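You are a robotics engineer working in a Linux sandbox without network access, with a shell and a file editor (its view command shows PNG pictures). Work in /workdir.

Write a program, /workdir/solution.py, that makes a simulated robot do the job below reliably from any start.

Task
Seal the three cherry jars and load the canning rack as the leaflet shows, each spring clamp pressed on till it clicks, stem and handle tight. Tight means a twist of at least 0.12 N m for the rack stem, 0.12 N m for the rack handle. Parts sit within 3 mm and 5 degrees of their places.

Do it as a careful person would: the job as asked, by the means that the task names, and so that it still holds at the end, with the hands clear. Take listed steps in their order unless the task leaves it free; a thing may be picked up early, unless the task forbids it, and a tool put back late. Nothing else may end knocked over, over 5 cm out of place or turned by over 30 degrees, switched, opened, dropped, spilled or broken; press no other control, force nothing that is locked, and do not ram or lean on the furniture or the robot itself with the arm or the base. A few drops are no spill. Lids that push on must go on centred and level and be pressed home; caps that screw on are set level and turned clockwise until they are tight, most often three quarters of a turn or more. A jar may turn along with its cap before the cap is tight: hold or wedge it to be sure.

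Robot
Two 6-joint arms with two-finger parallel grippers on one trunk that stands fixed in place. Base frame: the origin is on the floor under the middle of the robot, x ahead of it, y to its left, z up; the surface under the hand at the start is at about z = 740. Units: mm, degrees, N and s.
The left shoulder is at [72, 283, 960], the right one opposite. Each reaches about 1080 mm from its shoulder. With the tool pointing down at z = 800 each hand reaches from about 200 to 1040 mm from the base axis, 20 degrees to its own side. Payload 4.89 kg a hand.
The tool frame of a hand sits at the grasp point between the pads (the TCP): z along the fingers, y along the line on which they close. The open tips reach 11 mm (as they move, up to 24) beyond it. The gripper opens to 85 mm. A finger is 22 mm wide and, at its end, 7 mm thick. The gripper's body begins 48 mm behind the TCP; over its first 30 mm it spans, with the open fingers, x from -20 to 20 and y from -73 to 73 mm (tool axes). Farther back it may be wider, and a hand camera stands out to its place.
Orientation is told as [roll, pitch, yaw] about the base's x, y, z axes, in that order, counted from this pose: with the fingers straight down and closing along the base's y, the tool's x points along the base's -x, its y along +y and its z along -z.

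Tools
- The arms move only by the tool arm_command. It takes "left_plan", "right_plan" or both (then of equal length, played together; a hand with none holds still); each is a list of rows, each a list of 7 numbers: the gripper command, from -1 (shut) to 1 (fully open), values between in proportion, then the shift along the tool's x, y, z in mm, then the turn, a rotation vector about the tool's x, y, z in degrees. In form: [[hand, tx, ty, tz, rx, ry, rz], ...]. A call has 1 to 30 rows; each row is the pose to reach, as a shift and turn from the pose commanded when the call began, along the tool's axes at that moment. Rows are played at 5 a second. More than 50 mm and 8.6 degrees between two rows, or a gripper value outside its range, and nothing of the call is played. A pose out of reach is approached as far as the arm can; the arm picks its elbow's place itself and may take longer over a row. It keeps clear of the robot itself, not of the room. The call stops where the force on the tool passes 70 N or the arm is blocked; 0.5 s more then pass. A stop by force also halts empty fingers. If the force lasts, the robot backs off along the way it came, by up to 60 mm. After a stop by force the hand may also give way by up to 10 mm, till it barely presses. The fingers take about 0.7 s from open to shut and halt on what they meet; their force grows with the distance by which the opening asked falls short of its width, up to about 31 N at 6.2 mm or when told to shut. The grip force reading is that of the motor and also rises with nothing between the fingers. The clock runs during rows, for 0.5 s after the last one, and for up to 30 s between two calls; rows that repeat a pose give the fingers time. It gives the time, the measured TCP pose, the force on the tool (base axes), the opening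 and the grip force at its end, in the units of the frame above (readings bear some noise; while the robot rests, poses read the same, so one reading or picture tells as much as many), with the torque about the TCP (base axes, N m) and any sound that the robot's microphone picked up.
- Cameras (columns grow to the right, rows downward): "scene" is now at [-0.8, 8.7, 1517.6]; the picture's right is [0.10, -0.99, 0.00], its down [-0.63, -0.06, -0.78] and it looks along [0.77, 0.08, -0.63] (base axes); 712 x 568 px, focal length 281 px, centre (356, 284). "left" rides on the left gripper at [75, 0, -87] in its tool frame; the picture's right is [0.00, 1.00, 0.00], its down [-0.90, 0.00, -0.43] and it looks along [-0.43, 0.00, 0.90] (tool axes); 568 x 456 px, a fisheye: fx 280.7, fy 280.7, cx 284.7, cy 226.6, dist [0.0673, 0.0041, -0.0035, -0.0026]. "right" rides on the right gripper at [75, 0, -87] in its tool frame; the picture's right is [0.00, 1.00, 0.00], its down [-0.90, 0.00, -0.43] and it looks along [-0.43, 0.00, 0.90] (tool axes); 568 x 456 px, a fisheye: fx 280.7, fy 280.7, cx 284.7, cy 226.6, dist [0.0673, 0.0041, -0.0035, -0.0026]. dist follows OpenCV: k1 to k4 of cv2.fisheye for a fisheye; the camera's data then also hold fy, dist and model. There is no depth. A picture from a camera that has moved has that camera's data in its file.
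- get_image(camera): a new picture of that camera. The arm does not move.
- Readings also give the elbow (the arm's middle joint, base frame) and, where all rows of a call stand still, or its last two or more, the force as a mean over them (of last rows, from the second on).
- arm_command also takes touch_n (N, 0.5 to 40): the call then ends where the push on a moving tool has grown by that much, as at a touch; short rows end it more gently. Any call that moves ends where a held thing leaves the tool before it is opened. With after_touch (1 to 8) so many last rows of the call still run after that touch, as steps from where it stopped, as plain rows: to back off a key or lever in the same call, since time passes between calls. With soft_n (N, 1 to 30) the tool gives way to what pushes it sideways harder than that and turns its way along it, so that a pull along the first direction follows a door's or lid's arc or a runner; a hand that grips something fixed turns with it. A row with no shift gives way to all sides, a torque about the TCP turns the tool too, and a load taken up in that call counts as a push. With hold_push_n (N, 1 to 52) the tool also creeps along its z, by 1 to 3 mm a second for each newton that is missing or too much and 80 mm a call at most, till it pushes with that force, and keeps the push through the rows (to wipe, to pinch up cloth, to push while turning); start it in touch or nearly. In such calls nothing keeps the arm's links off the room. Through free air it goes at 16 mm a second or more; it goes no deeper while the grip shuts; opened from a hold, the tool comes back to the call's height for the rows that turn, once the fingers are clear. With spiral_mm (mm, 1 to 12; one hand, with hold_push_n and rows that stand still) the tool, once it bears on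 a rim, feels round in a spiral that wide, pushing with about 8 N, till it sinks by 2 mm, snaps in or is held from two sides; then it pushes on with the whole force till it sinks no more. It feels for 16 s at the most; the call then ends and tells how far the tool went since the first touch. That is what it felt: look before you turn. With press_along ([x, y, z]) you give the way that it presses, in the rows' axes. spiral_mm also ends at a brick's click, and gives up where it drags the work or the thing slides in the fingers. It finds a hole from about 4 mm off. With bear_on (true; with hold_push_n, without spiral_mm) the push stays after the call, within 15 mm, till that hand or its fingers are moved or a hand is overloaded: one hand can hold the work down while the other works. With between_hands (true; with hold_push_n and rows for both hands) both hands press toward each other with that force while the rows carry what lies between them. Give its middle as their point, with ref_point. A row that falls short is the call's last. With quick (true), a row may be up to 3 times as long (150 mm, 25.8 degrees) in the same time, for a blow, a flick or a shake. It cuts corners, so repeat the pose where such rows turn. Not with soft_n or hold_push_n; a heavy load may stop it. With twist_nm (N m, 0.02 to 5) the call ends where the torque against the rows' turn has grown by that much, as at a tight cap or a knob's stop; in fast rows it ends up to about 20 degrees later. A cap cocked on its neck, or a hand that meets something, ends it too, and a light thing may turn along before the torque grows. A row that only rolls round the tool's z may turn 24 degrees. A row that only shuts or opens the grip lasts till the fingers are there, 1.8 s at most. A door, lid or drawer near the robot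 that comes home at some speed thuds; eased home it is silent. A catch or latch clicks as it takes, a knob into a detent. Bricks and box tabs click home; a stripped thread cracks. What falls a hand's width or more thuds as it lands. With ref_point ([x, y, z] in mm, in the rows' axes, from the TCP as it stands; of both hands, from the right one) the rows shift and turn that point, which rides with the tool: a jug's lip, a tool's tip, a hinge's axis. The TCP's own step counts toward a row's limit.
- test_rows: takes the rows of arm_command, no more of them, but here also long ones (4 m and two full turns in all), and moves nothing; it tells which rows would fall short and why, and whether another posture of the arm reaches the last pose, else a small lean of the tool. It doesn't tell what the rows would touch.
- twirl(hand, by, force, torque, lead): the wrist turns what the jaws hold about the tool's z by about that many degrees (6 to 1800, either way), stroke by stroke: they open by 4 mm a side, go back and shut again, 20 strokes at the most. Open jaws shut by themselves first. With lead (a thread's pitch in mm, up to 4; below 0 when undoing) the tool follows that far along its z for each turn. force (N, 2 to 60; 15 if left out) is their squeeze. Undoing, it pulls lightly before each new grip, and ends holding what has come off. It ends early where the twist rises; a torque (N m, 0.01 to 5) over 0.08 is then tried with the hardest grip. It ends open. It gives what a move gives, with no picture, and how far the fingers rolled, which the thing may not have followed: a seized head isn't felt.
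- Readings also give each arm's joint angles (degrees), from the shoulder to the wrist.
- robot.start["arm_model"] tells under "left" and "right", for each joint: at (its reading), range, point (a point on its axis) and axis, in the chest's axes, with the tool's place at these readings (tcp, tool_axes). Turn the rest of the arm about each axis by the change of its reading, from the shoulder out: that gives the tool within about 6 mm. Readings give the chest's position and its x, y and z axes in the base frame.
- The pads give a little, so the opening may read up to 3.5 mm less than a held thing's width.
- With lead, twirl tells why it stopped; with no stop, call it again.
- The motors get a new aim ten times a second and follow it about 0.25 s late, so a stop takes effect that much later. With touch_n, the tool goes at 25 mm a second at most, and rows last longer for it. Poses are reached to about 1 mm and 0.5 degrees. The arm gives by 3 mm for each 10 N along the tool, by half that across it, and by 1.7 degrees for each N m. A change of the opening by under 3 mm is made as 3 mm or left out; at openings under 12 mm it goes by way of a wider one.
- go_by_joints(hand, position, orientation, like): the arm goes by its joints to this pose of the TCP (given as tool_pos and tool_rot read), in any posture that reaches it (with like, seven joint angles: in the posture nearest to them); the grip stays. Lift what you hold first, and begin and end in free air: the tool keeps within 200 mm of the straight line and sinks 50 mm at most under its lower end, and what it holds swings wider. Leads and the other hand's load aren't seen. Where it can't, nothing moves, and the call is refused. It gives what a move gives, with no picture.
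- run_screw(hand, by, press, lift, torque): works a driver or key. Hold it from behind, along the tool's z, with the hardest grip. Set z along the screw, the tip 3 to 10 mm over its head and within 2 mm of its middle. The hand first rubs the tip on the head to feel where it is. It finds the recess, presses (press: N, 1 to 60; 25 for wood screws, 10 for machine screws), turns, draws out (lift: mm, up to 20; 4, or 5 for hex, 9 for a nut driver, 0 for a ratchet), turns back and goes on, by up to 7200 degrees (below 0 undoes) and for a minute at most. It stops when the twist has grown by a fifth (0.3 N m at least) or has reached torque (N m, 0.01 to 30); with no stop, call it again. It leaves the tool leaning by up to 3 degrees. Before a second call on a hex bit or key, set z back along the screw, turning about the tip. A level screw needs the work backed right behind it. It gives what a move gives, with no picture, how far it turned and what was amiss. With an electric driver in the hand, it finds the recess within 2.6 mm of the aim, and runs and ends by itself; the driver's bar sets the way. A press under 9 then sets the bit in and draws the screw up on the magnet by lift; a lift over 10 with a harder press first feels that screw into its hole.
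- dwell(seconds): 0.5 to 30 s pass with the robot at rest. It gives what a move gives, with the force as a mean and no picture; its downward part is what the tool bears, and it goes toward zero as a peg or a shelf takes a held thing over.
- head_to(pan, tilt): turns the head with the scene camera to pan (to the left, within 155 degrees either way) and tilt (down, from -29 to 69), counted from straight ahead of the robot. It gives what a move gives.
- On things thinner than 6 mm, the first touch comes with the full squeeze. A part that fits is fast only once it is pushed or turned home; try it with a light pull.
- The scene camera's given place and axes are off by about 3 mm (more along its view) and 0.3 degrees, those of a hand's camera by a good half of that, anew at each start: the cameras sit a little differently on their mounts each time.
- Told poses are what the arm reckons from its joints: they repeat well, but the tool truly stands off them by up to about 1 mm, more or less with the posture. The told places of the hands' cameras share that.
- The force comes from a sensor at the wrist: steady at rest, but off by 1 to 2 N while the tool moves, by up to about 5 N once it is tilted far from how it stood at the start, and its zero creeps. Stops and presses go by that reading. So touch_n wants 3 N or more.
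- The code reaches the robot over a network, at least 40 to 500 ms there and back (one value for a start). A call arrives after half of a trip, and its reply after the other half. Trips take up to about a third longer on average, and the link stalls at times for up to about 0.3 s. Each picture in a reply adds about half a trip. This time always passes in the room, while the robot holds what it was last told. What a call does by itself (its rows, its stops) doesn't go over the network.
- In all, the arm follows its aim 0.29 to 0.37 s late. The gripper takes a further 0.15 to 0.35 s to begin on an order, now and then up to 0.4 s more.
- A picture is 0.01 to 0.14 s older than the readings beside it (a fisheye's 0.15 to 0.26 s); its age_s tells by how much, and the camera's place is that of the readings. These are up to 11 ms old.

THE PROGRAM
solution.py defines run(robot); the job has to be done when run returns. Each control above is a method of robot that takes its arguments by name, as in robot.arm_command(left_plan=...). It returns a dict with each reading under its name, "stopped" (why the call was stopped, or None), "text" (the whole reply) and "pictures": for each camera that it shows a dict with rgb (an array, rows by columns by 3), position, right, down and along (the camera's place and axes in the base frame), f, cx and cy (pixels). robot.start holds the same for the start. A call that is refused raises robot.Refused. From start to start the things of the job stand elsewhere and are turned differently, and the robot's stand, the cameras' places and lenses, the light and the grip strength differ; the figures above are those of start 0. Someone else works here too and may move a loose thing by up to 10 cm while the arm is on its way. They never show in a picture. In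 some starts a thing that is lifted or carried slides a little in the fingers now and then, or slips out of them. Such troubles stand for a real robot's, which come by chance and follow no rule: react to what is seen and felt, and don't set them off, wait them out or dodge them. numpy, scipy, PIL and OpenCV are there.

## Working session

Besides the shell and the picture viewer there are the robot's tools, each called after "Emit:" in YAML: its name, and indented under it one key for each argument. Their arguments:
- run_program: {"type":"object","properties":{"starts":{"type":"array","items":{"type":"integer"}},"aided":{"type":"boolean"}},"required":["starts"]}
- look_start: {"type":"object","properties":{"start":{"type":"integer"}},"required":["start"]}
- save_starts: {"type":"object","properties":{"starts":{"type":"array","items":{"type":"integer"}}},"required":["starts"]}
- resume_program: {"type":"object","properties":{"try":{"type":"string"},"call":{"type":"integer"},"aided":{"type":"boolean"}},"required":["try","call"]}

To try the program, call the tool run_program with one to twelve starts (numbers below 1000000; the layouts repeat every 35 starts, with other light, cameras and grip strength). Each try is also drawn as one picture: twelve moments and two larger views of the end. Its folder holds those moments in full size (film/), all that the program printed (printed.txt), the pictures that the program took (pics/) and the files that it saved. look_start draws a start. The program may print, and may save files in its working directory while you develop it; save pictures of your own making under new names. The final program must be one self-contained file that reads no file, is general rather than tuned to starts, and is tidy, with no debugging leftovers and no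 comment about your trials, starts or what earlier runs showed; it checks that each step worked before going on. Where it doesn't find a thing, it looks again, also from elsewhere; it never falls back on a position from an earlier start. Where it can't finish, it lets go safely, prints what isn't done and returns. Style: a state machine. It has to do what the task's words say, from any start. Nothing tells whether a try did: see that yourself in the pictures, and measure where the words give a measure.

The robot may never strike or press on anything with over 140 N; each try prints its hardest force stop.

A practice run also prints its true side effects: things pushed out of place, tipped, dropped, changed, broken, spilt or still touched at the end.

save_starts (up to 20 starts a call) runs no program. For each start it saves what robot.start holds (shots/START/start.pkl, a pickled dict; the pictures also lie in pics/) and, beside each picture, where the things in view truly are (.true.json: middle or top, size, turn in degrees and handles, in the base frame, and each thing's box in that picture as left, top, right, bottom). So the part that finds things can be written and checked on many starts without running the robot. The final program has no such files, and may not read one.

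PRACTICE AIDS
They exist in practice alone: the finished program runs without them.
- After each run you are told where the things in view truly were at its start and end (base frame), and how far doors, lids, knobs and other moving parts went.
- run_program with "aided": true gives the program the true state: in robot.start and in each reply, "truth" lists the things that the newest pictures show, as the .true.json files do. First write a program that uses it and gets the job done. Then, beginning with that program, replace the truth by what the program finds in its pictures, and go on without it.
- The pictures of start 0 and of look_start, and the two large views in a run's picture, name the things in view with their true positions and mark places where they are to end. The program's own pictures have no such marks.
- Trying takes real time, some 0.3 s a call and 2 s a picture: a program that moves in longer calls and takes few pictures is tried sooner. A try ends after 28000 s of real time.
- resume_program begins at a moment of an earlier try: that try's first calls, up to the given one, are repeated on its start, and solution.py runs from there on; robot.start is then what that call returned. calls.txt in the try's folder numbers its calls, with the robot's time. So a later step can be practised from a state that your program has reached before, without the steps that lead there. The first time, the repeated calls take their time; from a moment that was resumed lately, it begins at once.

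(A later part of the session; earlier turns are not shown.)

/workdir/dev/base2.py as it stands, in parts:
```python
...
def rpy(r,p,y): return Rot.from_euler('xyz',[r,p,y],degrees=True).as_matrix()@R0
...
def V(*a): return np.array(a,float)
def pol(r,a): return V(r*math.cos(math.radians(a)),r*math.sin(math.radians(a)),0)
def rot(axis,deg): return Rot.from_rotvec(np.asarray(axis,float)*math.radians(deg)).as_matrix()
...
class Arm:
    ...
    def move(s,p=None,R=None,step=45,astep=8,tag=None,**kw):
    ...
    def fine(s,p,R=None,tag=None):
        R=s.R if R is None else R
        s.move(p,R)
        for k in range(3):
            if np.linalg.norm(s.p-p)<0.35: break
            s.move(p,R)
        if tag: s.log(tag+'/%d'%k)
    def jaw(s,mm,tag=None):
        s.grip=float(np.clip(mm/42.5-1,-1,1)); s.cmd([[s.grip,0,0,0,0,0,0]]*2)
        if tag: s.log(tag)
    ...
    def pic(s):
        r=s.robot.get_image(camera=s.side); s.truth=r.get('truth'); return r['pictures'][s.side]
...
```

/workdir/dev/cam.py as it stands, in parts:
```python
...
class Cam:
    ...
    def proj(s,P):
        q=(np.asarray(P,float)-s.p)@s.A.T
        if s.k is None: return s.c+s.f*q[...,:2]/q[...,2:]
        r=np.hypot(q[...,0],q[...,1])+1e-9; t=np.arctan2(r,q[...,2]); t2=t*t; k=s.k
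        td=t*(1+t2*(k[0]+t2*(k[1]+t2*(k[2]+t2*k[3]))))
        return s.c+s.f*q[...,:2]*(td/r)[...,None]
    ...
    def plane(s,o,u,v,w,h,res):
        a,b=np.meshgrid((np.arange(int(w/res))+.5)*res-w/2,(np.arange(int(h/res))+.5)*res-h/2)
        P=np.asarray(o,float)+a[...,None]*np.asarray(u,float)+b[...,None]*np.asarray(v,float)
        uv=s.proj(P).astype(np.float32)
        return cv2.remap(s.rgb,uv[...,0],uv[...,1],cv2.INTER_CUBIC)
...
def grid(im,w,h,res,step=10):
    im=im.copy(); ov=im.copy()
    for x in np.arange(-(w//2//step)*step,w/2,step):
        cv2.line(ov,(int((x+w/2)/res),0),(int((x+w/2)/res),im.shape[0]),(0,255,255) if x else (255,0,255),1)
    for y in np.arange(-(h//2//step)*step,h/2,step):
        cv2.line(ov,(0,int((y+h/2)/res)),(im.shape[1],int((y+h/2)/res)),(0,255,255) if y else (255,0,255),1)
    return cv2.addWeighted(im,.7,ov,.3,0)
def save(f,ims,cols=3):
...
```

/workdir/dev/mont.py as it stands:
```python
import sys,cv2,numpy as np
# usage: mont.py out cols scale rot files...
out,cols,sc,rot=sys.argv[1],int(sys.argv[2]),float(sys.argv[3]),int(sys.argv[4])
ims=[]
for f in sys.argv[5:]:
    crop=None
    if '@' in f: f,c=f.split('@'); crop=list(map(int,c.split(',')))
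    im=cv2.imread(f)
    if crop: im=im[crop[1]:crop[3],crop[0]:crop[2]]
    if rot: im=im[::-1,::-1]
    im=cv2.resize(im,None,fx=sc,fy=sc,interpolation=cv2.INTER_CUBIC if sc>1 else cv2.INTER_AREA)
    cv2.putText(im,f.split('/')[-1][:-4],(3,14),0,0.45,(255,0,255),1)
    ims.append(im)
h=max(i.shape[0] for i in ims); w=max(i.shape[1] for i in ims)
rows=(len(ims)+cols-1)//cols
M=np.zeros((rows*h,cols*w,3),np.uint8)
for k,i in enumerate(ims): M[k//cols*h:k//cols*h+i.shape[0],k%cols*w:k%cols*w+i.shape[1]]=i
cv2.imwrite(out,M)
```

```bash
cd /workdir
ls runs/008_start6/pics/*.png | xargs -n1 basename | tr '\n' ' '; tail -2 runs/010_start6/calls.txt; cd dev; cat > t_rack.py <<'E'
from cam import *
import glob
from scipy.optimize import least_squares
from scipy.spatial.transform import Rotation as Rot
np.set_printoptions(precision=2,suppress=True,linewidth=200)
def holes(q):
    H=np.array([(0,q[0]),(0,q[1]),(0,q[2]),(q[3],q[4]),(-q[3],q[4])])
    return np.vstack([H@np.array([[np.cos(a),np.sin(a)],[-np.sin(a),np.cos(a)]]) for a in np.radians([0,120,240])])
def world(x,q):
    a=np.radians(x[3]); H=holes(q)@np.array([[np.cos(a),np.sin(a)],[-np.sin(a),np.cos(a)]])
    return np.c_[H+x[:2],np.full(15,x[2])]
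q0=[41.5,61.5,81.5,17.5,77.5]; x0=np.array([689,36,744,-93.])
fs=sorted(glob.glob('../runs/008_start6/pics/*.png'))
for side in('right','left'):
  cams=[Cam(f) for f in fs if side in f]; cams=[c for c in cams if np.hypot(*(c.p[:2]-x0[:2]))<125 and c.p[2]>840][-7:]
  cams=cams[:5] if side=='left' else [c for c in cams][:5]
  obs=[]
  for c in cams:
    o=[]
    for i,P in enumerate(world(x0,q0)):
        P=P.copy()
        for it in range(2):
            g=c.plane(P,(1,0,0),(0,1,0),20,20,.25).mean(2); yy,xx=np.mgrid[:80,:80]; r=np.hypot(xx-39.5,yy-39.5)*.25
            bg=np.median(g[(r>7)&(r<9)]); fg=np.median(g[r<3]); w=np.clip((bg-g)/(bg-fg+1e-6)*1.6-.3,0,1)*(r<7.5)
            P[:2]+=[((xx-39.5)*w).sum()/(w.sum()+1e-6)*.25,((yy-39.5)*w).sum()/(w.sum()+1e-6)*.25]
        ar=w.sum()/16
        if fg<.7*bg and 60<ar<95: o.append((i,c.proj(P)))
    obs.append(o)
  def res(v):
    out=[]
    for c,o in zip(cams,obs):
        d=Cam(c.d); d.p=c.p+v[4:7]@c.A; d.A=Rot.from_rotvec(v[7:10],degrees=True).as_matrix()@c.A; d.f=c.f*(1+v[15]/100)
        W=world(v[:4],v[10:15])
        for i,uv in o: out+=list(d.proj(W[i])-uv)
    return np.r_[out,v[4:7]/2*.15,v[7:10]/.2*.15,v[15]*100]
  r=least_squares(res,np.r_[x0,np.zeros(6),q0,0],loss='soft_l1',f_scale=.3)
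  print(side,[len(o) for o in obs],r.x,np.std(r.fun), np.sqrt(np.diag(np.linalg.inv(r.jac.T@r.jac)))*.15)
E
python3 t_rack.py
```

```text
000_left.png 000_right.png 000_scene.png 002_right.png 005_right.png 016_right.png 018_right.png 021_right.png 025_right.png 029_right.png 033_right.png 058_left.png 061_left.png 065_left.png 067_left.png 071_left.png 082_right.png 084_right.png 088_right.png 095_right.png 097_right.png 133 222.3 s arm_command
134 222.5 s get_image
right [15, 15, 15, 15, 15] [690.19  36.   746.32 -93.13   0.38   0.57  -0.7    0.03   0.12  -0.03  40.02  60.11  80.15  17.55  76.13   0.  ] 0.3848036292711012 [0.03 0.02 0.22 0.05 0.11 0.3  0.29 0.06 0.03 0.05 0.09 0.12 0.16 0.04 0.15 0.  ]
left [15, 15, 15, 15, 15] [688.64  35.93 747.32 -92.81  -0.04  -0.75   1.54   0.08  -0.29   0.29  39.96  59.97  79.99  17.52  75.97   0.  ] 0.4062058491787954 [0.03 0.03 0.23 0.06 0.12 0.33 0.29 0.06 0.04 0.06 0.09 0.13 0.17 0.04 0.16 0.  ]
```

```bash
cd /workdir/dev; python3 - <<'E'
from cam import *
P='/workdir/runs/005_start0/pics/'; Q='/workdir/runs/004_start0/pics/'; S='/workdir/runs/008_start6/pics/'
def pl(c,o,u,v,w,h,res): return grid(Cam(c).plane(o,u,v,w,h,res),w,h,res)
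a=np.radians(-93); ux=np.array((np.cos(a),np.sin(a),0)); uy=np.array((np.sin(a),-np.cos(a),0))
o=np.array([689.5,36,758])+uy*55
ims=[pl(S+'018_right',o,ux,uy,80,80,1/6),pl(S+'029_right',o,ux,uy,80,80,1/6),
 pl(Q+'022_right',(793,-338,752),(0,-1,0),(-1,0,0),130,130,130/480),
 pl(P+'054_left',(875,390,785),(0,-1,0),(0,0,-1),100,100,100/480),
 pl(Q+'030_right',(938,-260,764),(0,-1,0),(0,0,-1),60,60,1/8),
 pl(P+'042_right',(793,-338,760),(0,-1,0),(-1,0,0),60,60,1/8),
]
save('../v/a.png',ims,3)
E
```

```text
(no output)
```

View /workdir/v/a.png

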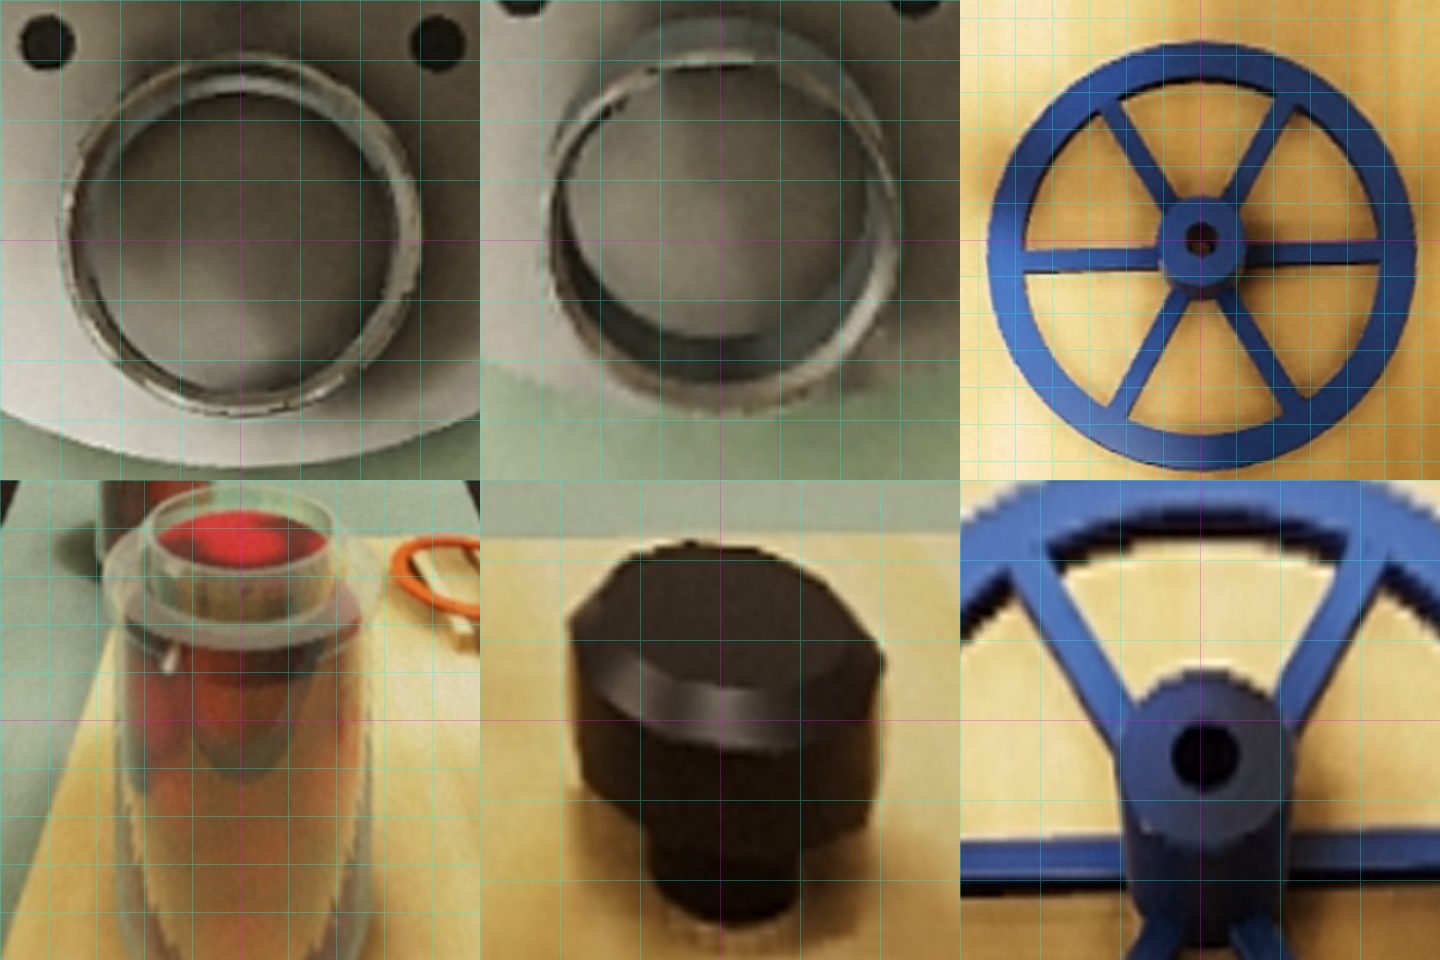

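```bash
cd /workdir
cat dev/base2.py > solution.py; cat >> solution.py <<'E'
def near(T,name,p):
    return min([t for t in T if t['name']==name],key=lambda t:np.hypot(t['centre'][0]-p[0],t['centre'][1]-p[1]))
def tell(L,name,p):
    L.pic(); t=near(L.truth,name,p); print('     ',name,t['centre'],t['yaw'],t['tilt'],t['foot_top_z'],'aim',p[:2])
def run(robot):
    A=Arm(robot,'right'); L=Arm(robot,'left')
    A.move(A.p+V(0,0,120)); A.move(V(550,-300,980),rpy(0,0,0)); A.jaw(85)
    c=V(688.7,36,0); yaw=-94; R=rpy(0,0,0)
    angs=[yaw-90,yaw+30,yaw+150]
    seats=[c+pol(54,a) for a in angs]
    jars=[V(700,451,0),V(823,431,0),V(960,469,0)]
    for j,s,a,off in zip(jars,seats,angs,[V(0,0,0),V(1.5,0,0),V(0,0,0)]):
        Rp=rpy(0,-12,0) if j[0]>900 else R
        L.move(j+V(-20,0,880),Rp); L.fine(j+V(0,0,812),Rp); L.jaw(0,'jar')
        L.move(j+V(-20,0,860),Rp); L.move(V(700,400,950),Rp)
        Rs=rot(Z,(a+90)%180-90)@Rp
        L.move(s+V(0,0,950),Rs); L.fine(s+off+V(0,0,828),Rs,'over')
        L.move(s+off+V(0,0,805),Rs,step=2,touch_n=4,tag='down'); tell(L,'cherry jar',s)
        L.jaw(72); L.move(s+V(0,0,900),Rs); tell(L,'cherry jar',s); L.jaw(85); L.move(s+V(0,0,950),Rs)
    for k,(s,a) in enumerate(zip(seats,angs)):
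        g=V(723+100*k,346,0)
        L.move(g+V(-20,0,900),R); L.jaw(70); L.fine(g+V(0,0,773),R); L.jaw(0,'ring')
        L.move(g+V(0,0,800),R); tell(L,'rubber ring',g); L.move(g+V(-20,0,900),R)
        Rs=rpy(0,0,a+180)
        L.move(s+V(0,0,920),Rs); L.fine(s+V(0,0,845),Rs,'over'); L.pic()
        L.move(s+V(0,0,820),Rs,step=2,touch_n=3,tag='down'); tell(L,'rubber ring',s)
        L.jaw(70); L.move(s+V(0,0,900),Rs); tell(L,'rubber ring',s)
E
```

```text
(no output)
```

Emit:
resume_program:
  try: "runs/010_start6"
  call: 134
  aided: true

```text
start 6: the program ran to its end; ended at 380 s after 123 calls; force stops 0; side effects: none; picture: runs/011_start6/film.png
truly, at the start (base frame, mm): canning rack middle [827.0, 24.0, 752.0], turned -98.0 degrees; cherry jar middle [700.0, 451.0, 785.0], turned -128.0 degrees; rubber ring middle [719.0, 346.0, 757.0], turned 180.0 degrees; glass lid middle [723.0, 258.0, 753.0], turned -90.0 degrees; cherry jar middle [823.0, 431.0, 785.0], turned -90.0 degrees; rubber ring middle [819.0, 346.0, 757.0], turned 180.0 degrees; glass lid middle [809.0, 231.0, 753.0], turned -149.0 degrees; cherry jar middle [960.0, 469.0, 785.0], turned 3.0 degrees; rubber ring middle [919.0, 346.0, 757.0], turned 180.0 degrees; glass lid middle [907.0, 221.0, 753.0], turned 54.0 degrees; retainer wheel middle [764.0, -345.0, 754.0], turned 81.0 degrees; spring clamp middle [715.0, -160.0, 768.0], turned -90.0 degrees; spring clamp middle [770.0, -160.0, 768.0], turned -90.0 degrees; spring clamp middle [910.0, -225.0, 755.0], turned -29.0 degrees; rack stem middle [925.0, -160.0, 802.0], turned -90.0 degrees; rack handle middle [912.0, -317.0, 764.0], turned 31.0 degrees
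truly, at the end (base frame, mm): canning rack middle [662.0, -95.0, 752.0], turned -85.0 degrees; cherry jar middle [607.0, -100.0, 784.0], turned -120.0 degrees; rubber ring middle [629.0, 102.0, 778.0], turned -157.0 degrees; glass lid middle [952.0, 322.0, 745.0], turned -149.0 degrees; cherry jar middle [694.0, -139.0, 784.0], turned -145.0 degrees; rubber ring middle [775.0, 63.0, 803.0], turned -142.0 degrees; glass lid middle [908.0, 161.0, 745.0], turned -10.0 degrees; cherry jar middle [685.0, -46.0, 784.0], turned 74.0 degrees; rubber ring middle [853.0, 92.0, 788.0], turned -176.0 degrees; glass lid middle [959.0, 222.0, 745.0], turned 95.0 degrees; retainer wheel middle [797.0, -404.0, 754.0], turned 92.0 degrees; spring clamp middle [713.0, -233.0, 768.0], turned -79.0 degrees; spring clamp middle [767.0, -222.0, 768.0], turned -79.0 degrees; spring clamp middle [918.0, -259.0, 755.0], turned -17.0 degrees; rack stem middle [662.0, -95.0, 806.0], turned -82.0 degrees; rack handle middle [938.0, -348.0, 764.0], turned 43.0 degrees
5 812.4] [  0.4 -12.   -0.6] F [ 0.5 -0.4  1.5] M [0.04, -0.07, 0.02] op 55.8 32.8
over/2   t298 l [718.9  80.7 828.1] [ -0.2 -12.1  56. ] F [ 0.2 -0.1 -1.8] M [-0.04, 0.0, 0.03] op 55.1 32.1
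down     t301 l [718.9  81.  812.4] [ -0.1 -12.1  56. ] F [ 0.4 -0.7 -1.9] M [0.06, 0.04, 0.03] op 55.1 31.9 stopped in row 11 (left hand): touch
      cherry jar [720.0, 81.0, 784.0] 64.0 1 [747.0, 822.0] aim [718.9  80.8]
      cherry jar [720.0, 82.0, 784.0] 64.0 0 [747.0, 820.0] aim [718.9  80.8]
ring     t316 l [723.  346.3 774.2] [-0.4  0.  -0.1] F [-0.3  0.3  1.7] M [-0.12, -0.15, 0.01] op 32.0 33.3
      rubber ring [719.0, 346.0, 781.0] 180.0 6 [777.0, 786.0] aim [723. 346.]
STOP     t322 l [635.2  38.  845.5] [-0.6  0.6 -4.5] F [ 0.7 -0.7 -0.5] M [0.07, 0.08, 0.0] op 5.4 1.7 stopped in row 2 (left hand): the held thing left the tool; the commanded pose is now the measured one
over/2   t324 l [634.5  40.  844.7] [ 0.1 -0.3 -4. ] F [ 0.3 -0.8 -0.6] M [0.1, 0.04, 0.0] op 0.0 27.3
down     t326 l [634.7  39.7 837. ] [ 0.1 -0.4 -4. ] F [ 0.5 -0.2  1. ] M [0.05, 0.07, 0.01] op 0.0 27.5 stopped in row 7 (left hand): touch
      rubber ring [629.0, 51.0, 805.0] -155.0 24 [788.0, 821.0] aim [634.8  39.8]
      rubber ring [624.0, 97.0, 779.0] -155.0 22 [763.0, 795.0] aim [634.8  39.8]
ring     t339 l [822.8 345.5 773.3] [0.1 0.3 0.2] F [ 0.2  0.3 -0.5] M [-0.06, 0.05, -0.01] op 0.0 24.1
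      rubber ring [848.0, 93.0, 790.0] -174.0 31 [772.0, 809.0] aim [823. 346.]
over/2   t349 l [713.1 -12.9 847.2] [ -0.2   0.1 116. ] F [ 3.9  0.2 18.3] M [-0.27, -0.08, -0.04] op 0.0 24.0
down     t350 l [713.7 -12.3 849.4] [ -0.2   0.3 116. ] F [1.3 1.1 5. ] M [0.0, 0.0, -0.03] op 0.0 24.2 stopped in row 3 (left hand): touch
      rubber ring [757.0, 59.0, 803.0] -179.0 23 [786.0, 821.0] aim [712.4 -12.5]
      rubber ring [754.0, 60.0, 803.0] -179.0 24 [786.0, 820.0] aim [712.4 -12.5]
ring     t365 l [924.  345.6 775. ] [-0.4 -0.3  0.2] F [ 0.8 -0.1  3. ] M [-0.02, 0.08, -0.02] op 0.0 28.0
      rubber ring [849.0, 95.0, 789.0] -175.0 32 [771.0, 807.0] aim [923. 346.]
over/1   t373 l [718.9  80.8 845.2] [   0.3    0.  -124. ] F [ 0.6 -0.5 -0.6] M [0.05, 0.08, 0.0] op 0.0 27.5
down     t377 l [719.3  80.6 823.8] [  -0.4    0.  -124. ] F [0.4 0.4 0.4] M [-0.05, 0.1, 0.01] op 0.0 26.8 stopped in row 13 (left hand): touch
      rubber ring [754.0, 60.0, 803.0] -179.0 24 [785.0, 820.0] aim [718.9  80.8]
      rubber ring [775.0, 63.0, 803.0] -142.0 22 [787.0, 820.0] aim [718.9  80.8]
```

```bash
cd /workdir; cut -c1-200 $(ls -d runs/*/ | tail -1)printed.txt
```

```text
jar      t236 l [700.1 451.  812.7] [ 0.2  0.1 -0.1] F [-0.6  0.6  3. ] M [-0.1, -0.07, 0.0] op 55.1 33.7
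over/2   t245 l [635.   39.7 827.6] [ 0.2 -0.1 -4.3] F [ 0.2 -0.2 -2.2] M [0.01, 0.04, 0.01] op 55.1 33.7
down     t246 l [634.6  39.6 820.9] [-0.3 -0.2 -3.8] F [ 0.4  0.1 -2.4] M [-0.04, 0.04, 0.0] op 55.1 33.9 stopped in row 6 (left hand): touch
      cherry jar [635.0, 39.0, 793.0] -131.0 1 [756.0, 830.0] aim [634.8  39.8]
      cherry jar [634.0, 39.0, 784.0] -129.0 0 [747.0, 820.0] aim [634.8  39.8]
jar      t261 l [823.  431.2 811.9] [ 0.2 -0.1  0.1] F [-0.2 -0.9  0.1] M [0.08, 0.02, 0.01] op 55.8 33.5
over/2   t271 l [713.7 -12.9 827.7] [  0.   0. -64.] F [ 0.8  0.  -2.9] M [-0.02, 0.11, 0.0] op 55.8 33.9
down     t274 l [713.5 -12.7 810.9] [  0.   0. -64.] F [ 0.1  0.2 -0.6] M [-0.05, 0.03, 0.0] op 55.8 34.1 stopped in row 11 (left hand): touch
      cherry jar [714.0, -13.0, 784.0] -154.0 0 [747.0, 821.0] aim [712.4 -12.5]
      cherry jar [714.0, -13.0, 784.0] -154.0 0 [747.0, 820.0] aim [712.4 -12.5]
jar      t289 l [959.7 469.5 812.4] [  0.4 -12.   -0.6] F [ 0.5 -0.4  1.5] M [0.04, -0.07, 0.02] op 55.8 32.8
over/2   t298 l [718.9  80.7 828.1] [ -0.2 -12.1  56. ] F [ 0.2 -0.1 -1.8] M [-0.04, 0.0, 0.03] op 55.1 32.1
down     t301 l [718.9  81.  812.4] [ -0.1 -12.1  56. ] F [ 0.4 -0.7 -1.9] M [0.06, 0.04, 0.03] op 55.1 31.9 stopped in row 11 (left hand): touch
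      cherry jar [720.0, 81.0, 784.0] 64.0 1 [747.0, 822.0] aim [718.9  80.8]
      cherry jar [720.0, 82.0, 784.0] 64.0 0 [747.0, 820.0] aim [718.9  80.8]
ring     t316 l [723.  346.3 774.2] [-0.4  0.  -0.1] F [-0.3  0.3  1.7] M [-0.12, -0.15, 0.01] op 32.0 33.3
      rubber ring [719.0, 346.0, 781.0] 180.0 6 [777.0, 786.0] aim [723. 346.]
STOP     t322 l [635.2  38.  845.5] [-0.6  0.6 -4.5] F [ 0.7 -0.7 -0.5] M [0.07, 0.08, 0.0] op 5.4 1.7 stopped in row 2 (left hand): the held thing left the tool; the commanded pose is now the measure
over/2   t324 l [634.5  40.  844.7] [ 0.1 -0.3 -4. ] F [ 0.3 -0.8 -0.6] M [0.1, 0.04, 0.0] op 0.0 27.3
down     t326 l [634.7  39.7 837. ] [ 0.1 -0.4 -4. ] F [ 0.5 -0.2  1. ] M [0.05, 0.07, 0.01] op 0.0 27.5 stopped in row 7 (left hand): touch
      rubber ring [629.0, 51.0, 805.0] -155.0 24 [788.0, 821.0] aim [634.8  39.8]
      rubber ring [624.0, 97.0, 779.0] -155.0 22 [763.0, 795.0] aim [634.8  39.8]
ring     t339 l [822.8 345.5 773.3] [0.1 0.3 0.2] F [ 0.2  0.3 -0.5] M [-0.06, 0.05, -0.01] op 0.0 24.1
      rubber ring [848.0, 93.0, 790.0] -174.0 31 [772.0, 809.0] aim [823. 346.]
over/2   t349 l [713.1 -12.9 847.2] [ -0.2   0.1 116. ] F [ 3.9  0.2 18.3] M [-0.27, -0.08, -0.04] op 0.0 24.0
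down     t350 l [713.7 -12.3 849.4] [ -0.2   0.3 116. ] F [1.3 1.1 5. ] M [0.0, 0.0, -0.03] op 0.0 24.2 stopped in row 3 (left hand): touch
      rubber ring [757.0, 59.0, 803.0] -179.0 23 [786.0, 821.0] aim [712.4 -12.5]
      rubber ring [754.0, 60.0, 803.0] -179.0 24 [786.0, 820.0] aim [712.4 -12.5]
ring     t365 l [924.  345.6 775. ] [-0.4 -0.3  0.2] F [ 0.8 -0.1  3. ] M [-0.02, 0.08, -0.02] op 0.0 28.0
      rubber ring [849.0, 95.0, 789.0] -175.0 32 [771.0, 807.0] aim [923. 346.]
over/1   t373 l [718.9  80.8 845.2] [   0.3    0.  -124. ] F [ 0.6 -0.5 -0.6] M [0.05, 0.08, 0.0] op 0.0 27.5
down     t377 l [719.3  80.6 823.8] [  -0.4    0.  -124. ] F [0.4 0.4 0.4] M [-0.05, 0.1, 0.01] op 0.0 26.8 stopped in row 13 (left hand): touch
      rubber ring [754.0, 60.0, 803.0] -179.0 24 [785.0, 820.0] aim [718.9  80.8]
      rubber ring [775.0, 63.0, 803.0] -142.0 22 [787.0, 820.0] aim [718.9  80.8]
```

```bash
cd /workdir; ls runs/011_start6/pics/*.png | xargs -n1 basename | tr '\n' ' '; F=($(ls runs/011_start6/pics/*_left.png | tail -12)); python3 dev/mont.py v/a.png 3 0.95 0 ${F[@]:0:6}
```

```text
166_right.png 186_left.png 189_left.png 208_left.png 211_left.png 230_left.png 233_left.png 243_left.png 251_left.png 253_left.png 256_left.png 266_left.png 273_left.png 275_left.png 279_left.png 288_left.png 294_left.png 296_left.png 299_left.png 
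```

View /workdir/v/a.png

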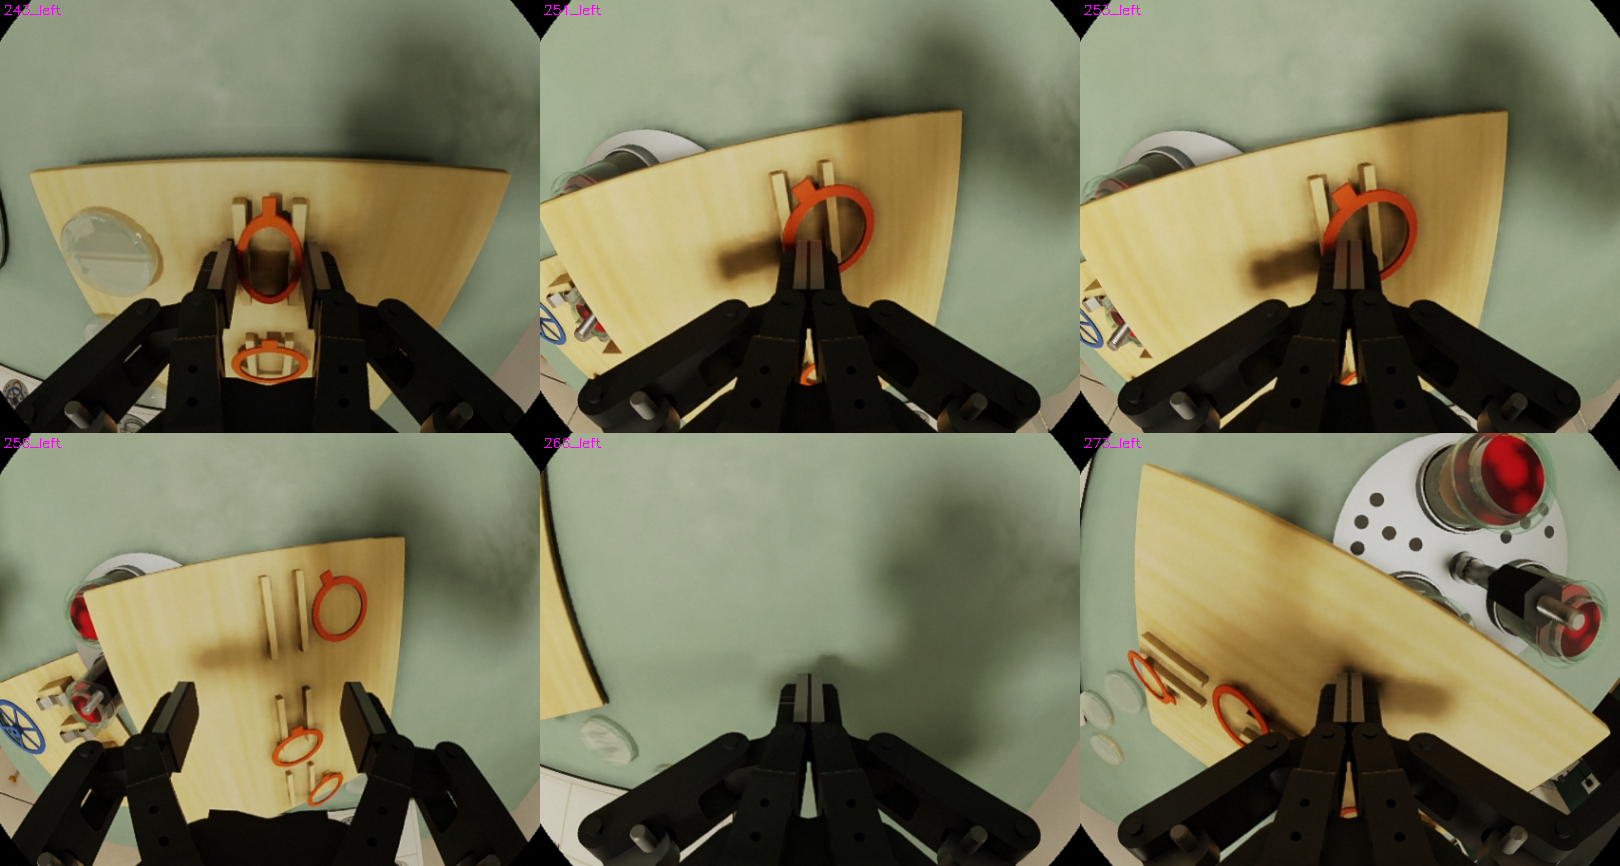

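```bash
cd /workdir
grep -n get_image runs/011_start6/calls.txt | awk '{print $1,$2}' | tr '\n' ';' | cut -c300-700
cat >> dev/base2.py <<'E'
def near(T,name,p):
    return min([t for t in T if t['name']==name],key=lambda t:np.hypot(t['centre'][0]-p[0],t['centre'][1]-p[1]))
def tell(L,name,p):
    L.pic(); t=near(L.truth,name,p); print('     ',name,t['centre'],t['yaw'],t['tilt'],t['foot_top_z'],'aim',p[:2]); return t
E
cat dev/base2.py > solution.py; cat >> solution.py <<'E'
def run(robot):
    A=Arm(robot,'right'); L=Arm(robot,'left')
    c=V(688.7,36,0); yaw=-94; R=rpy(0,0,0)
    angs=[yaw-90,yaw+30,yaw+150]
    seats=[c+pol(54,a) for a in angs]
    L.move(L.p+V(0,0,50))
    for k,(s,a,w) in enumerate(zip(seats,angs,(54,52,50))):
        g=V(723+100*k,346,0)
        L.move(g+V(-20,0,900),R); L.jaw(70); L.fine(g+V(0,0,773),R); L.jaw(w,'ring')
        L.move(g+V(0,0,800),R); t=tell(L,'rubber ring',g); L.move(g+V(-20,0,900),R)
        if t['centre'][2]<770: continue
        Rs=rpy(0,0,a+180)
        L.move(s+V(0,0,920),Rs); L.fine(s+V(0,0,845),Rs,'over'); tell(L,'rubber ring',s)
        L.move(s+V(0,0,828),Rs,step=2,touch_n=3,tag='down'); tell(L,'rubber ring',s)
        L.jaw(70); L.move(s+V(0,0,900),Rs); tell(L,'rubber ring',s)
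E
```

```text
 273.7;175:175 276.7;192:192 301.2;195:195 304.0;205:205 316.7;212:212 324.2;214:214 326.4;217:217 329.7;226:226 340.2;233:233 349.2;235:235 350.5;238:238 354.1;247:247 366.0;252:252 373.4;254:254 376.7;257:257 379.9;
```

Emit:
resume_program:
  try: "runs/011_start6"
  call: 195
  aided: true

```text
start 6: the program ran to its end; ended at 339 s after 29 calls; force stops 0; side effects: none; picture: runs/012_start6/film.png
truly, at the start (base frame, mm): canning rack middle [827.0, 24.0, 752.0], turned -98.0 degrees; cherry jar middle [700.0, 451.0, 785.0], turned -128.0 degrees; rubber ring middle [719.0, 346.0, 757.0], turned 180.0 degrees; glass lid middle [723.0, 258.0, 753.0], turned -90.0 degrees; cherry jar middle [823.0, 431.0, 785.0], turned -90.0 degrees; rubber ring middle [819.0, 346.0, 757.0], turned 180.0 degrees; glass lid middle [809.0, 231.0, 753.0], turned -149.0 degrees; cherry jar middle [960.0, 469.0, 785.0], turned 3.0 degrees; rubber ring middle [919.0, 346.0, 757.0], turned 180.0 degrees; glass lid middle [907.0, 221.0, 753.0], turned 54.0 degrees; retainer wheel middle [764.0, -345.0, 754.0], turned 81.0 degrees; spring clamp middle [715.0, -160.0, 768.0], turned -90.0 degrees; spring clamp middle [770.0, -160.0, 768.0], turned -90.0 degrees; spring clamp middle [910.0, -225.0, 755.0], turned -29.0 degrees; rack stem middle [925.0, -160.0, 802.0], turned -90.0 degrees; rack handle middle [912.0, -317.0, 764.0], turned 31.0 degrees
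truly, at the end (base frame, mm): canning rack middle [689.0, 36.0, 752.0], turned -94.0 degrees; cherry jar middle [634.0, 39.0, 784.0], turned -129.0 degrees; rubber ring middle [719.0, 346.0, 757.0], turned -180.0 degrees; glass lid middle [723.0, 258.0, 753.0], turned -90.0 degrees; cherry jar middle [714.0, -13.0, 784.0], turned -154.0 degrees; rubber ring middle [819.0, 346.0, 757.0], turned 180.0 degrees; glass lid middle [809.0, 231.0, 753.0], turned -149.0 degrees; cherry jar middle [720.0, 82.0, 784.0], turned 59.0 degrees; rubber ring middle [919.0, 346.0, 757.0], turned 179.0 degrees; glass lid middle [907.0, 221.0, 753.0], turned 54.0 degrees; retainer wheel middle [764.0, -345.0, 754.0], turned 81.0 degrees; spring clamp middle [715.0, -160.0, 768.0], turned -90.0 degrees; spring clamp middle [770.0, -160.0, 768.0], turned -90.0 degrees; spring clamp middle [910.0, -225.0, 755.0], turned -29.0 degrees; rack stem middle [689.0, 36.0, 806.0], turned -91.0 degrees; rack handle middle [912.0, -317.0, 764.0], turned 31.0 degrees
ring     t316 l [722.5 345.2 773. ] [0.2 0.3 0.2] F [ 0.2 -0.6 -0.7] M [0.06, 0.03, -0.01] op 54.7 1.4
      rubber ring [719.0, 346.0, 757.0] -180.0 0 [756.0, 758.0] aim [723. 346.]
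ring     t325 l [823.1 345.9 773.1] [ 0.2 -0.1  0.4] F [ 0.6 -0.7 -0.2] M [0.07, 0.07, -0.01] op 52.7 0.6
      rubber ring [819.0, 346.0, 757.0] 180.0 0 [756.0, 758.0] aim [823. 346.]
ring     t336 l [922.9 346.1 773.5] [-0.3  0.   0.3] F [ 0.3 -0.1 -0.1] M [-0.01, 0.04, -0.01] op 50.7 0.7
      rubber ring [919.0, 346.0, 757.0] 179.0 0 [756.0, 758.0] aim [923. 346.]
```

```bash
cd /workdir
cat dev/base2.py > solution.py; cat >> solution.py <<'E'
def run(robot):
    A=Arm(robot,'right'); L=Arm(robot,'left'); R=rpy(0,0,0)
    L.move(L.p+V(0,0,50))
    g=V(723,346,0)
    L.move(g+V(-20,0,900),R)
    for w in (50,46,42,38):
        L.jaw(70); L.fine(g+V(0,0,773),R); L.jaw(w,'ring'); L.pic()
        L.move(g+V(0,0,781),R,step=3); t=tell(L,'rubber ring',g)
        if t['centre'][2]>760: L.fine(g+V(0,0,773.5),R)
    L.jaw(70); L.move(g+V(0,0,850),R)
    g=V(823,346+25.3,0)
    L.move(g+V(0,0,850),R); L.jaw(14); L.fine(g+V(0,0,790),R); L.move(g+V(0,0,775),R,step=1,touch_n=3,tag='rail'); L.move(L.p+V(0,0,.3)); L.pic()
    L.jaw(0,'pinch'); L.move(g+V(0,0,800),R,step=5); tell(L,'rubber ring',g)
E
```

```text
(no output)
```

Emit:
resume_program:
  try: "runs/011_start6"
  call: 195
  aided: true

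```text
start 6: the program ran to its end; ended at 353 s after 44 calls; force stops 0; side effects: none; picture: runs/013_start6/film.png
truly, at the start (base frame, mm): canning rack middle [827.0, 24.0, 752.0], turned -98.0 degrees; cherry jar middle [700.0, 451.0, 785.0], turned -128.0 degrees; rubber ring middle [719.0, 346.0, 757.0], turned 180.0 degrees; glass lid middle [723.0, 258.0, 753.0], turned -90.0 degrees; cherry jar middle [823.0, 431.0, 785.0], turned -90.0 degrees; rubber ring middle [819.0, 346.0, 757.0], turned 180.0 degrees; glass lid middle [809.0, 231.0, 753.0], turned -149.0 degrees; cherry jar middle [960.0, 469.0, 785.0], turned 3.0 degrees; rubber ring middle [919.0, 346.0, 757.0], turned 180.0 degrees; glass lid middle [907.0, 221.0, 753.0], turned 54.0 degrees; retainer wheel middle [764.0, -345.0, 754.0], turned 81.0 degrees; spring clamp middle [715.0, -160.0, 768.0], turned -90.0 degrees; spring clamp middle [770.0, -160.0, 768.0], turned -90.0 degrees; spring clamp middle [910.0, -225.0, 755.0], turned -29.0 degrees; rack stem middle [925.0, -160.0, 802.0], turned -90.0 degrees; rack handle middle [912.0, -317.0, 764.0], turned 31.0 degrees
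truly, at the end (base frame, mm): canning rack middle [689.0, 36.0, 752.0], turned -94.0 degrees; cherry jar middle [634.0, 39.0, 784.0], turned -129.0 degrees; rubber ring middle [719.0, 347.0, 757.0], turned -180.0 degrees; glass lid middle [723.0, 258.0, 753.0], turned -90.0 degrees; cherry jar middle [714.0, -13.0, 784.0], turned -154.0 degrees; rubber ring middle [819.0, 349.0, 757.0], turned 180.0 degrees; glass lid middle [809.0, 231.0, 753.0], turned -149.0 degrees; cherry jar middle [720.0, 82.0, 784.0], turned 59.0 degrees; rubber ring middle [919.0, 346.0, 757.0], turned 180.0 degrees; glass lid middle [907.0, 221.0, 753.0], turned 54.0 degrees; retainer wheel middle [764.0, -345.0, 754.0], turned 81.0 degrees; spring clamp middle [715.0, -160.0, 768.0], turned -90.0 degrees; spring clamp middle [770.0, -160.0, 768.0], turned -90.0 degrees; spring clamp middle [910.0, -225.0, 755.0], turned -29.0 degrees; rack stem middle [689.0, 36.0, 806.0], turned -91.0 degrees; rack handle middle [912.0, -317.0, 764.0], turned 31.0 degrees
ring     t314 l [722.9 346.3 772.4] [ 0.2 -0.3 -0. ] F [ 0.6 -0.3  0.6] M [0.01, 0.08, 0.01] op 50.0 1.0
      rubber ring [719.0, 346.0, 757.0] 180.0 0 [756.0, 758.0] aim [723. 346.]
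ring     t322 l [722.4 346.  772.8] [ 0.2 -0.4  0. ] F [ 0.5 -0.5  0. ] M [0.05, 0.07, -0.01] op 46.2 1.4
      rubber ring [719.0, 346.0, 757.0] 180.0 0 [756.0, 758.0] aim [723. 346.]
ring     t328 l [723.  345.9 773.2] [0.2 0.  0. ] F [ 0.5 -0.3  0.5] M [0.02, 0.06, 0.01] op 42.8 0.4
      rubber ring [719.0, 346.0, 757.0] 180.0 0 [756.0, 758.0] aim [723. 346.]
ring     t334 l [723.  346.1 772.8] [0.2 0.1 0. ] F [0.5 0.  0. ] M [-0.02, 0.06, 0.01] op 38.4 0.1
      rubber ring [719.0, 347.0, 757.0] -180.0 0 [756.0, 758.0] aim [723. 346.]
rail     t349 l [822.6 371.9 780.7] [-0.3  0.3  0. ] F [0.8 0.  0.5] M [-0.01, 0.08, 0.01] op 14.3 0.1 stopped in row 13 (left hand): touch
pinch    t351 l [822.6 371.8 780.7] [0.2 0.3 0. ] F [0.3 0.1 0. ] M [-0.03, 0.03, 0.0] op 0.0 25.4
      rubber ring [819.0, 349.0, 757.0] 180.0 0 [756.0, 758.0] aim [823.  371.3]
```

```bash
cd /workdir; F=($(ls runs/013_start6/pics/*_left.png | tail -10)); python3 dev/mont.py v/a.png 3 2.6 0 $(for i in 0 1 2 6 8 9; do echo ${F[$i]}@185,180,385,350; done)
```

```text
(no output)
```

View /workdir/v/a.png

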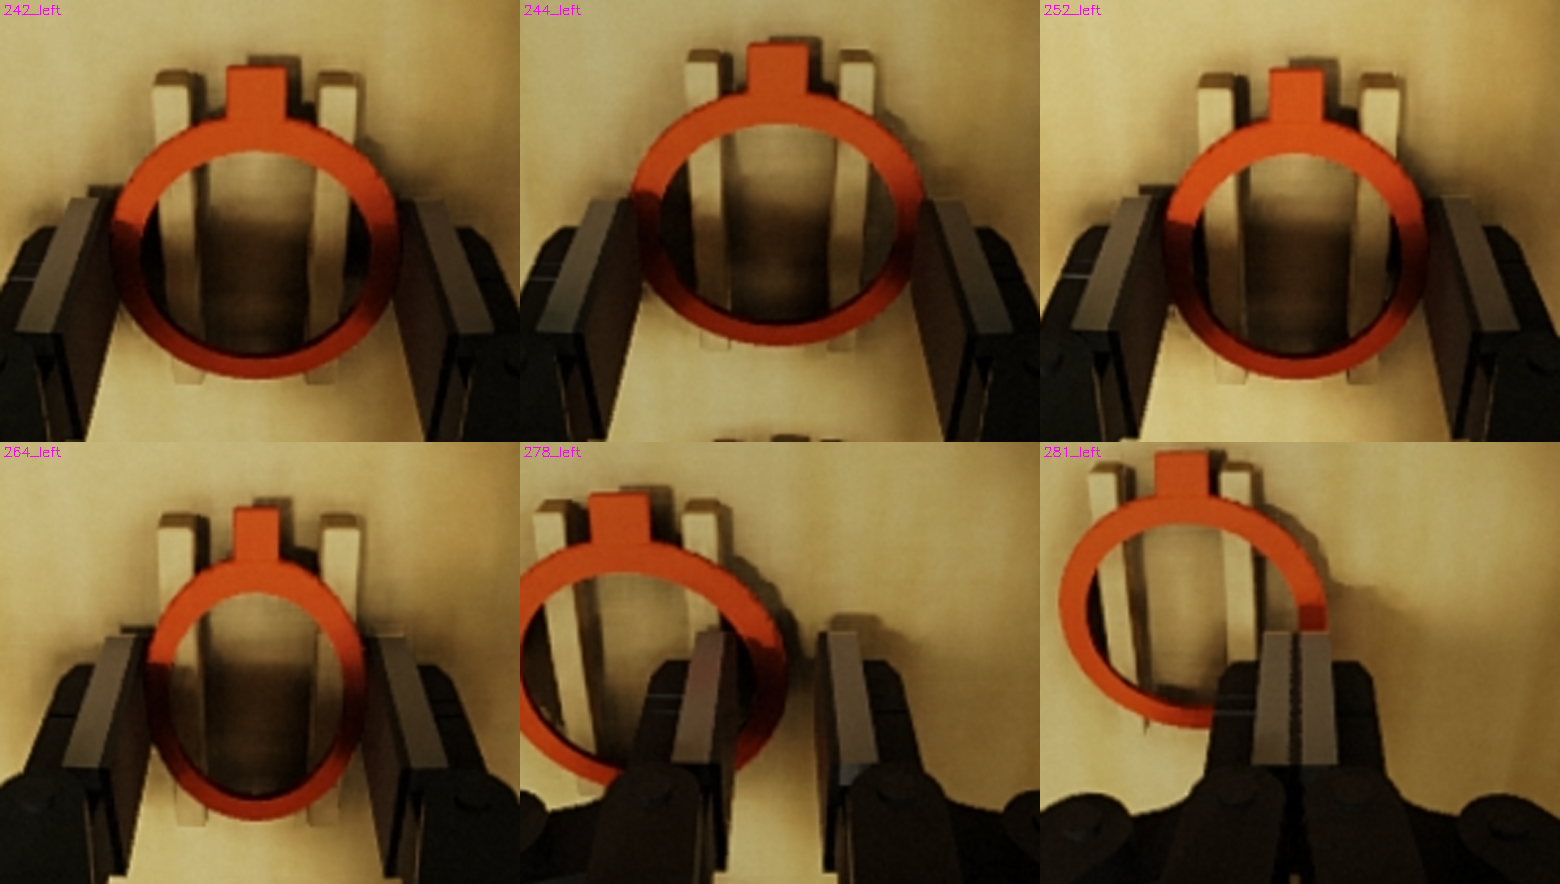

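```bash
cd /workdir
cat dev/base2.py > solution.py; cat >> solution.py <<'E'
def run(robot):
    A=Arm(robot,'right'); L=Arm(robot,'left'); R=rpy(0,0,0)
    L.move(L.p+V(0,0,50))
    g=V(723,346,0)
    L.move(g+V(-44,0,900),R); L.jaw(22)
    L.fine(g+V(-43.5,0,790),R); L.move(g+V(-43.5,0,776),R,step=2,touch_n=3,tag='down'); L.pic()
    L.jaw(0,'tab'); L.pic(); L.move(L.p+V(0,0,15),R,step=3,tag='up'); tell(L,'rubber ring',g)
    L.move(L.p+V(0,0,-15),R,step=3); L.jaw(22); L.move(L.p+V(0,0,60))
    g=V(823,346,0)
    Rt=rpy(0,25,90); corner=V(-11,0,24)*[1,1,1]
    corner=max([V(11,0,24),V(-11,0,24)],key=lambda q:-(Rt@q)[2])
    p=g+V(25.3,-3,752.5)-Rt@corner
    L.move(p+V(0,0,60),Rt); L.jaw(16); L.fine(p+V(0,0,12),Rt); L.move(p,Rt,step=2,touch_n=3,tag='down'); L.pic()
    L.jaw(0,'wall'); L.pic(); L.move(L.p+V(0,0,15),step=3,tag='up'); tell(L,'rubber ring',g)
    L.move(L.p+V(0,0,-15),step=3); L.jaw(16); L.move(L.p+V(0,0,60))
    g=V(923,346,0)
    L.move(g+V(0,21,850),R); L.jaw(18); L.fine(g+V(0,22,790),R); L.move(g+V(0,22,775),R,step=1,touch_n=3,tag='rail')
    L.move(L.p+V(0,13,0),step=2,tag='shift'); L.move(V(L.p[0],L.p[1],776),step=2,touch_n=3,tag='deep'); L.pic()
    L.jaw(0,'pinch'); L.pic(); L.move(L.p+V(0,0,15),step=3,tag='up'); tell(L,'rubber ring',g)
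E
```

```text
(no output)
```

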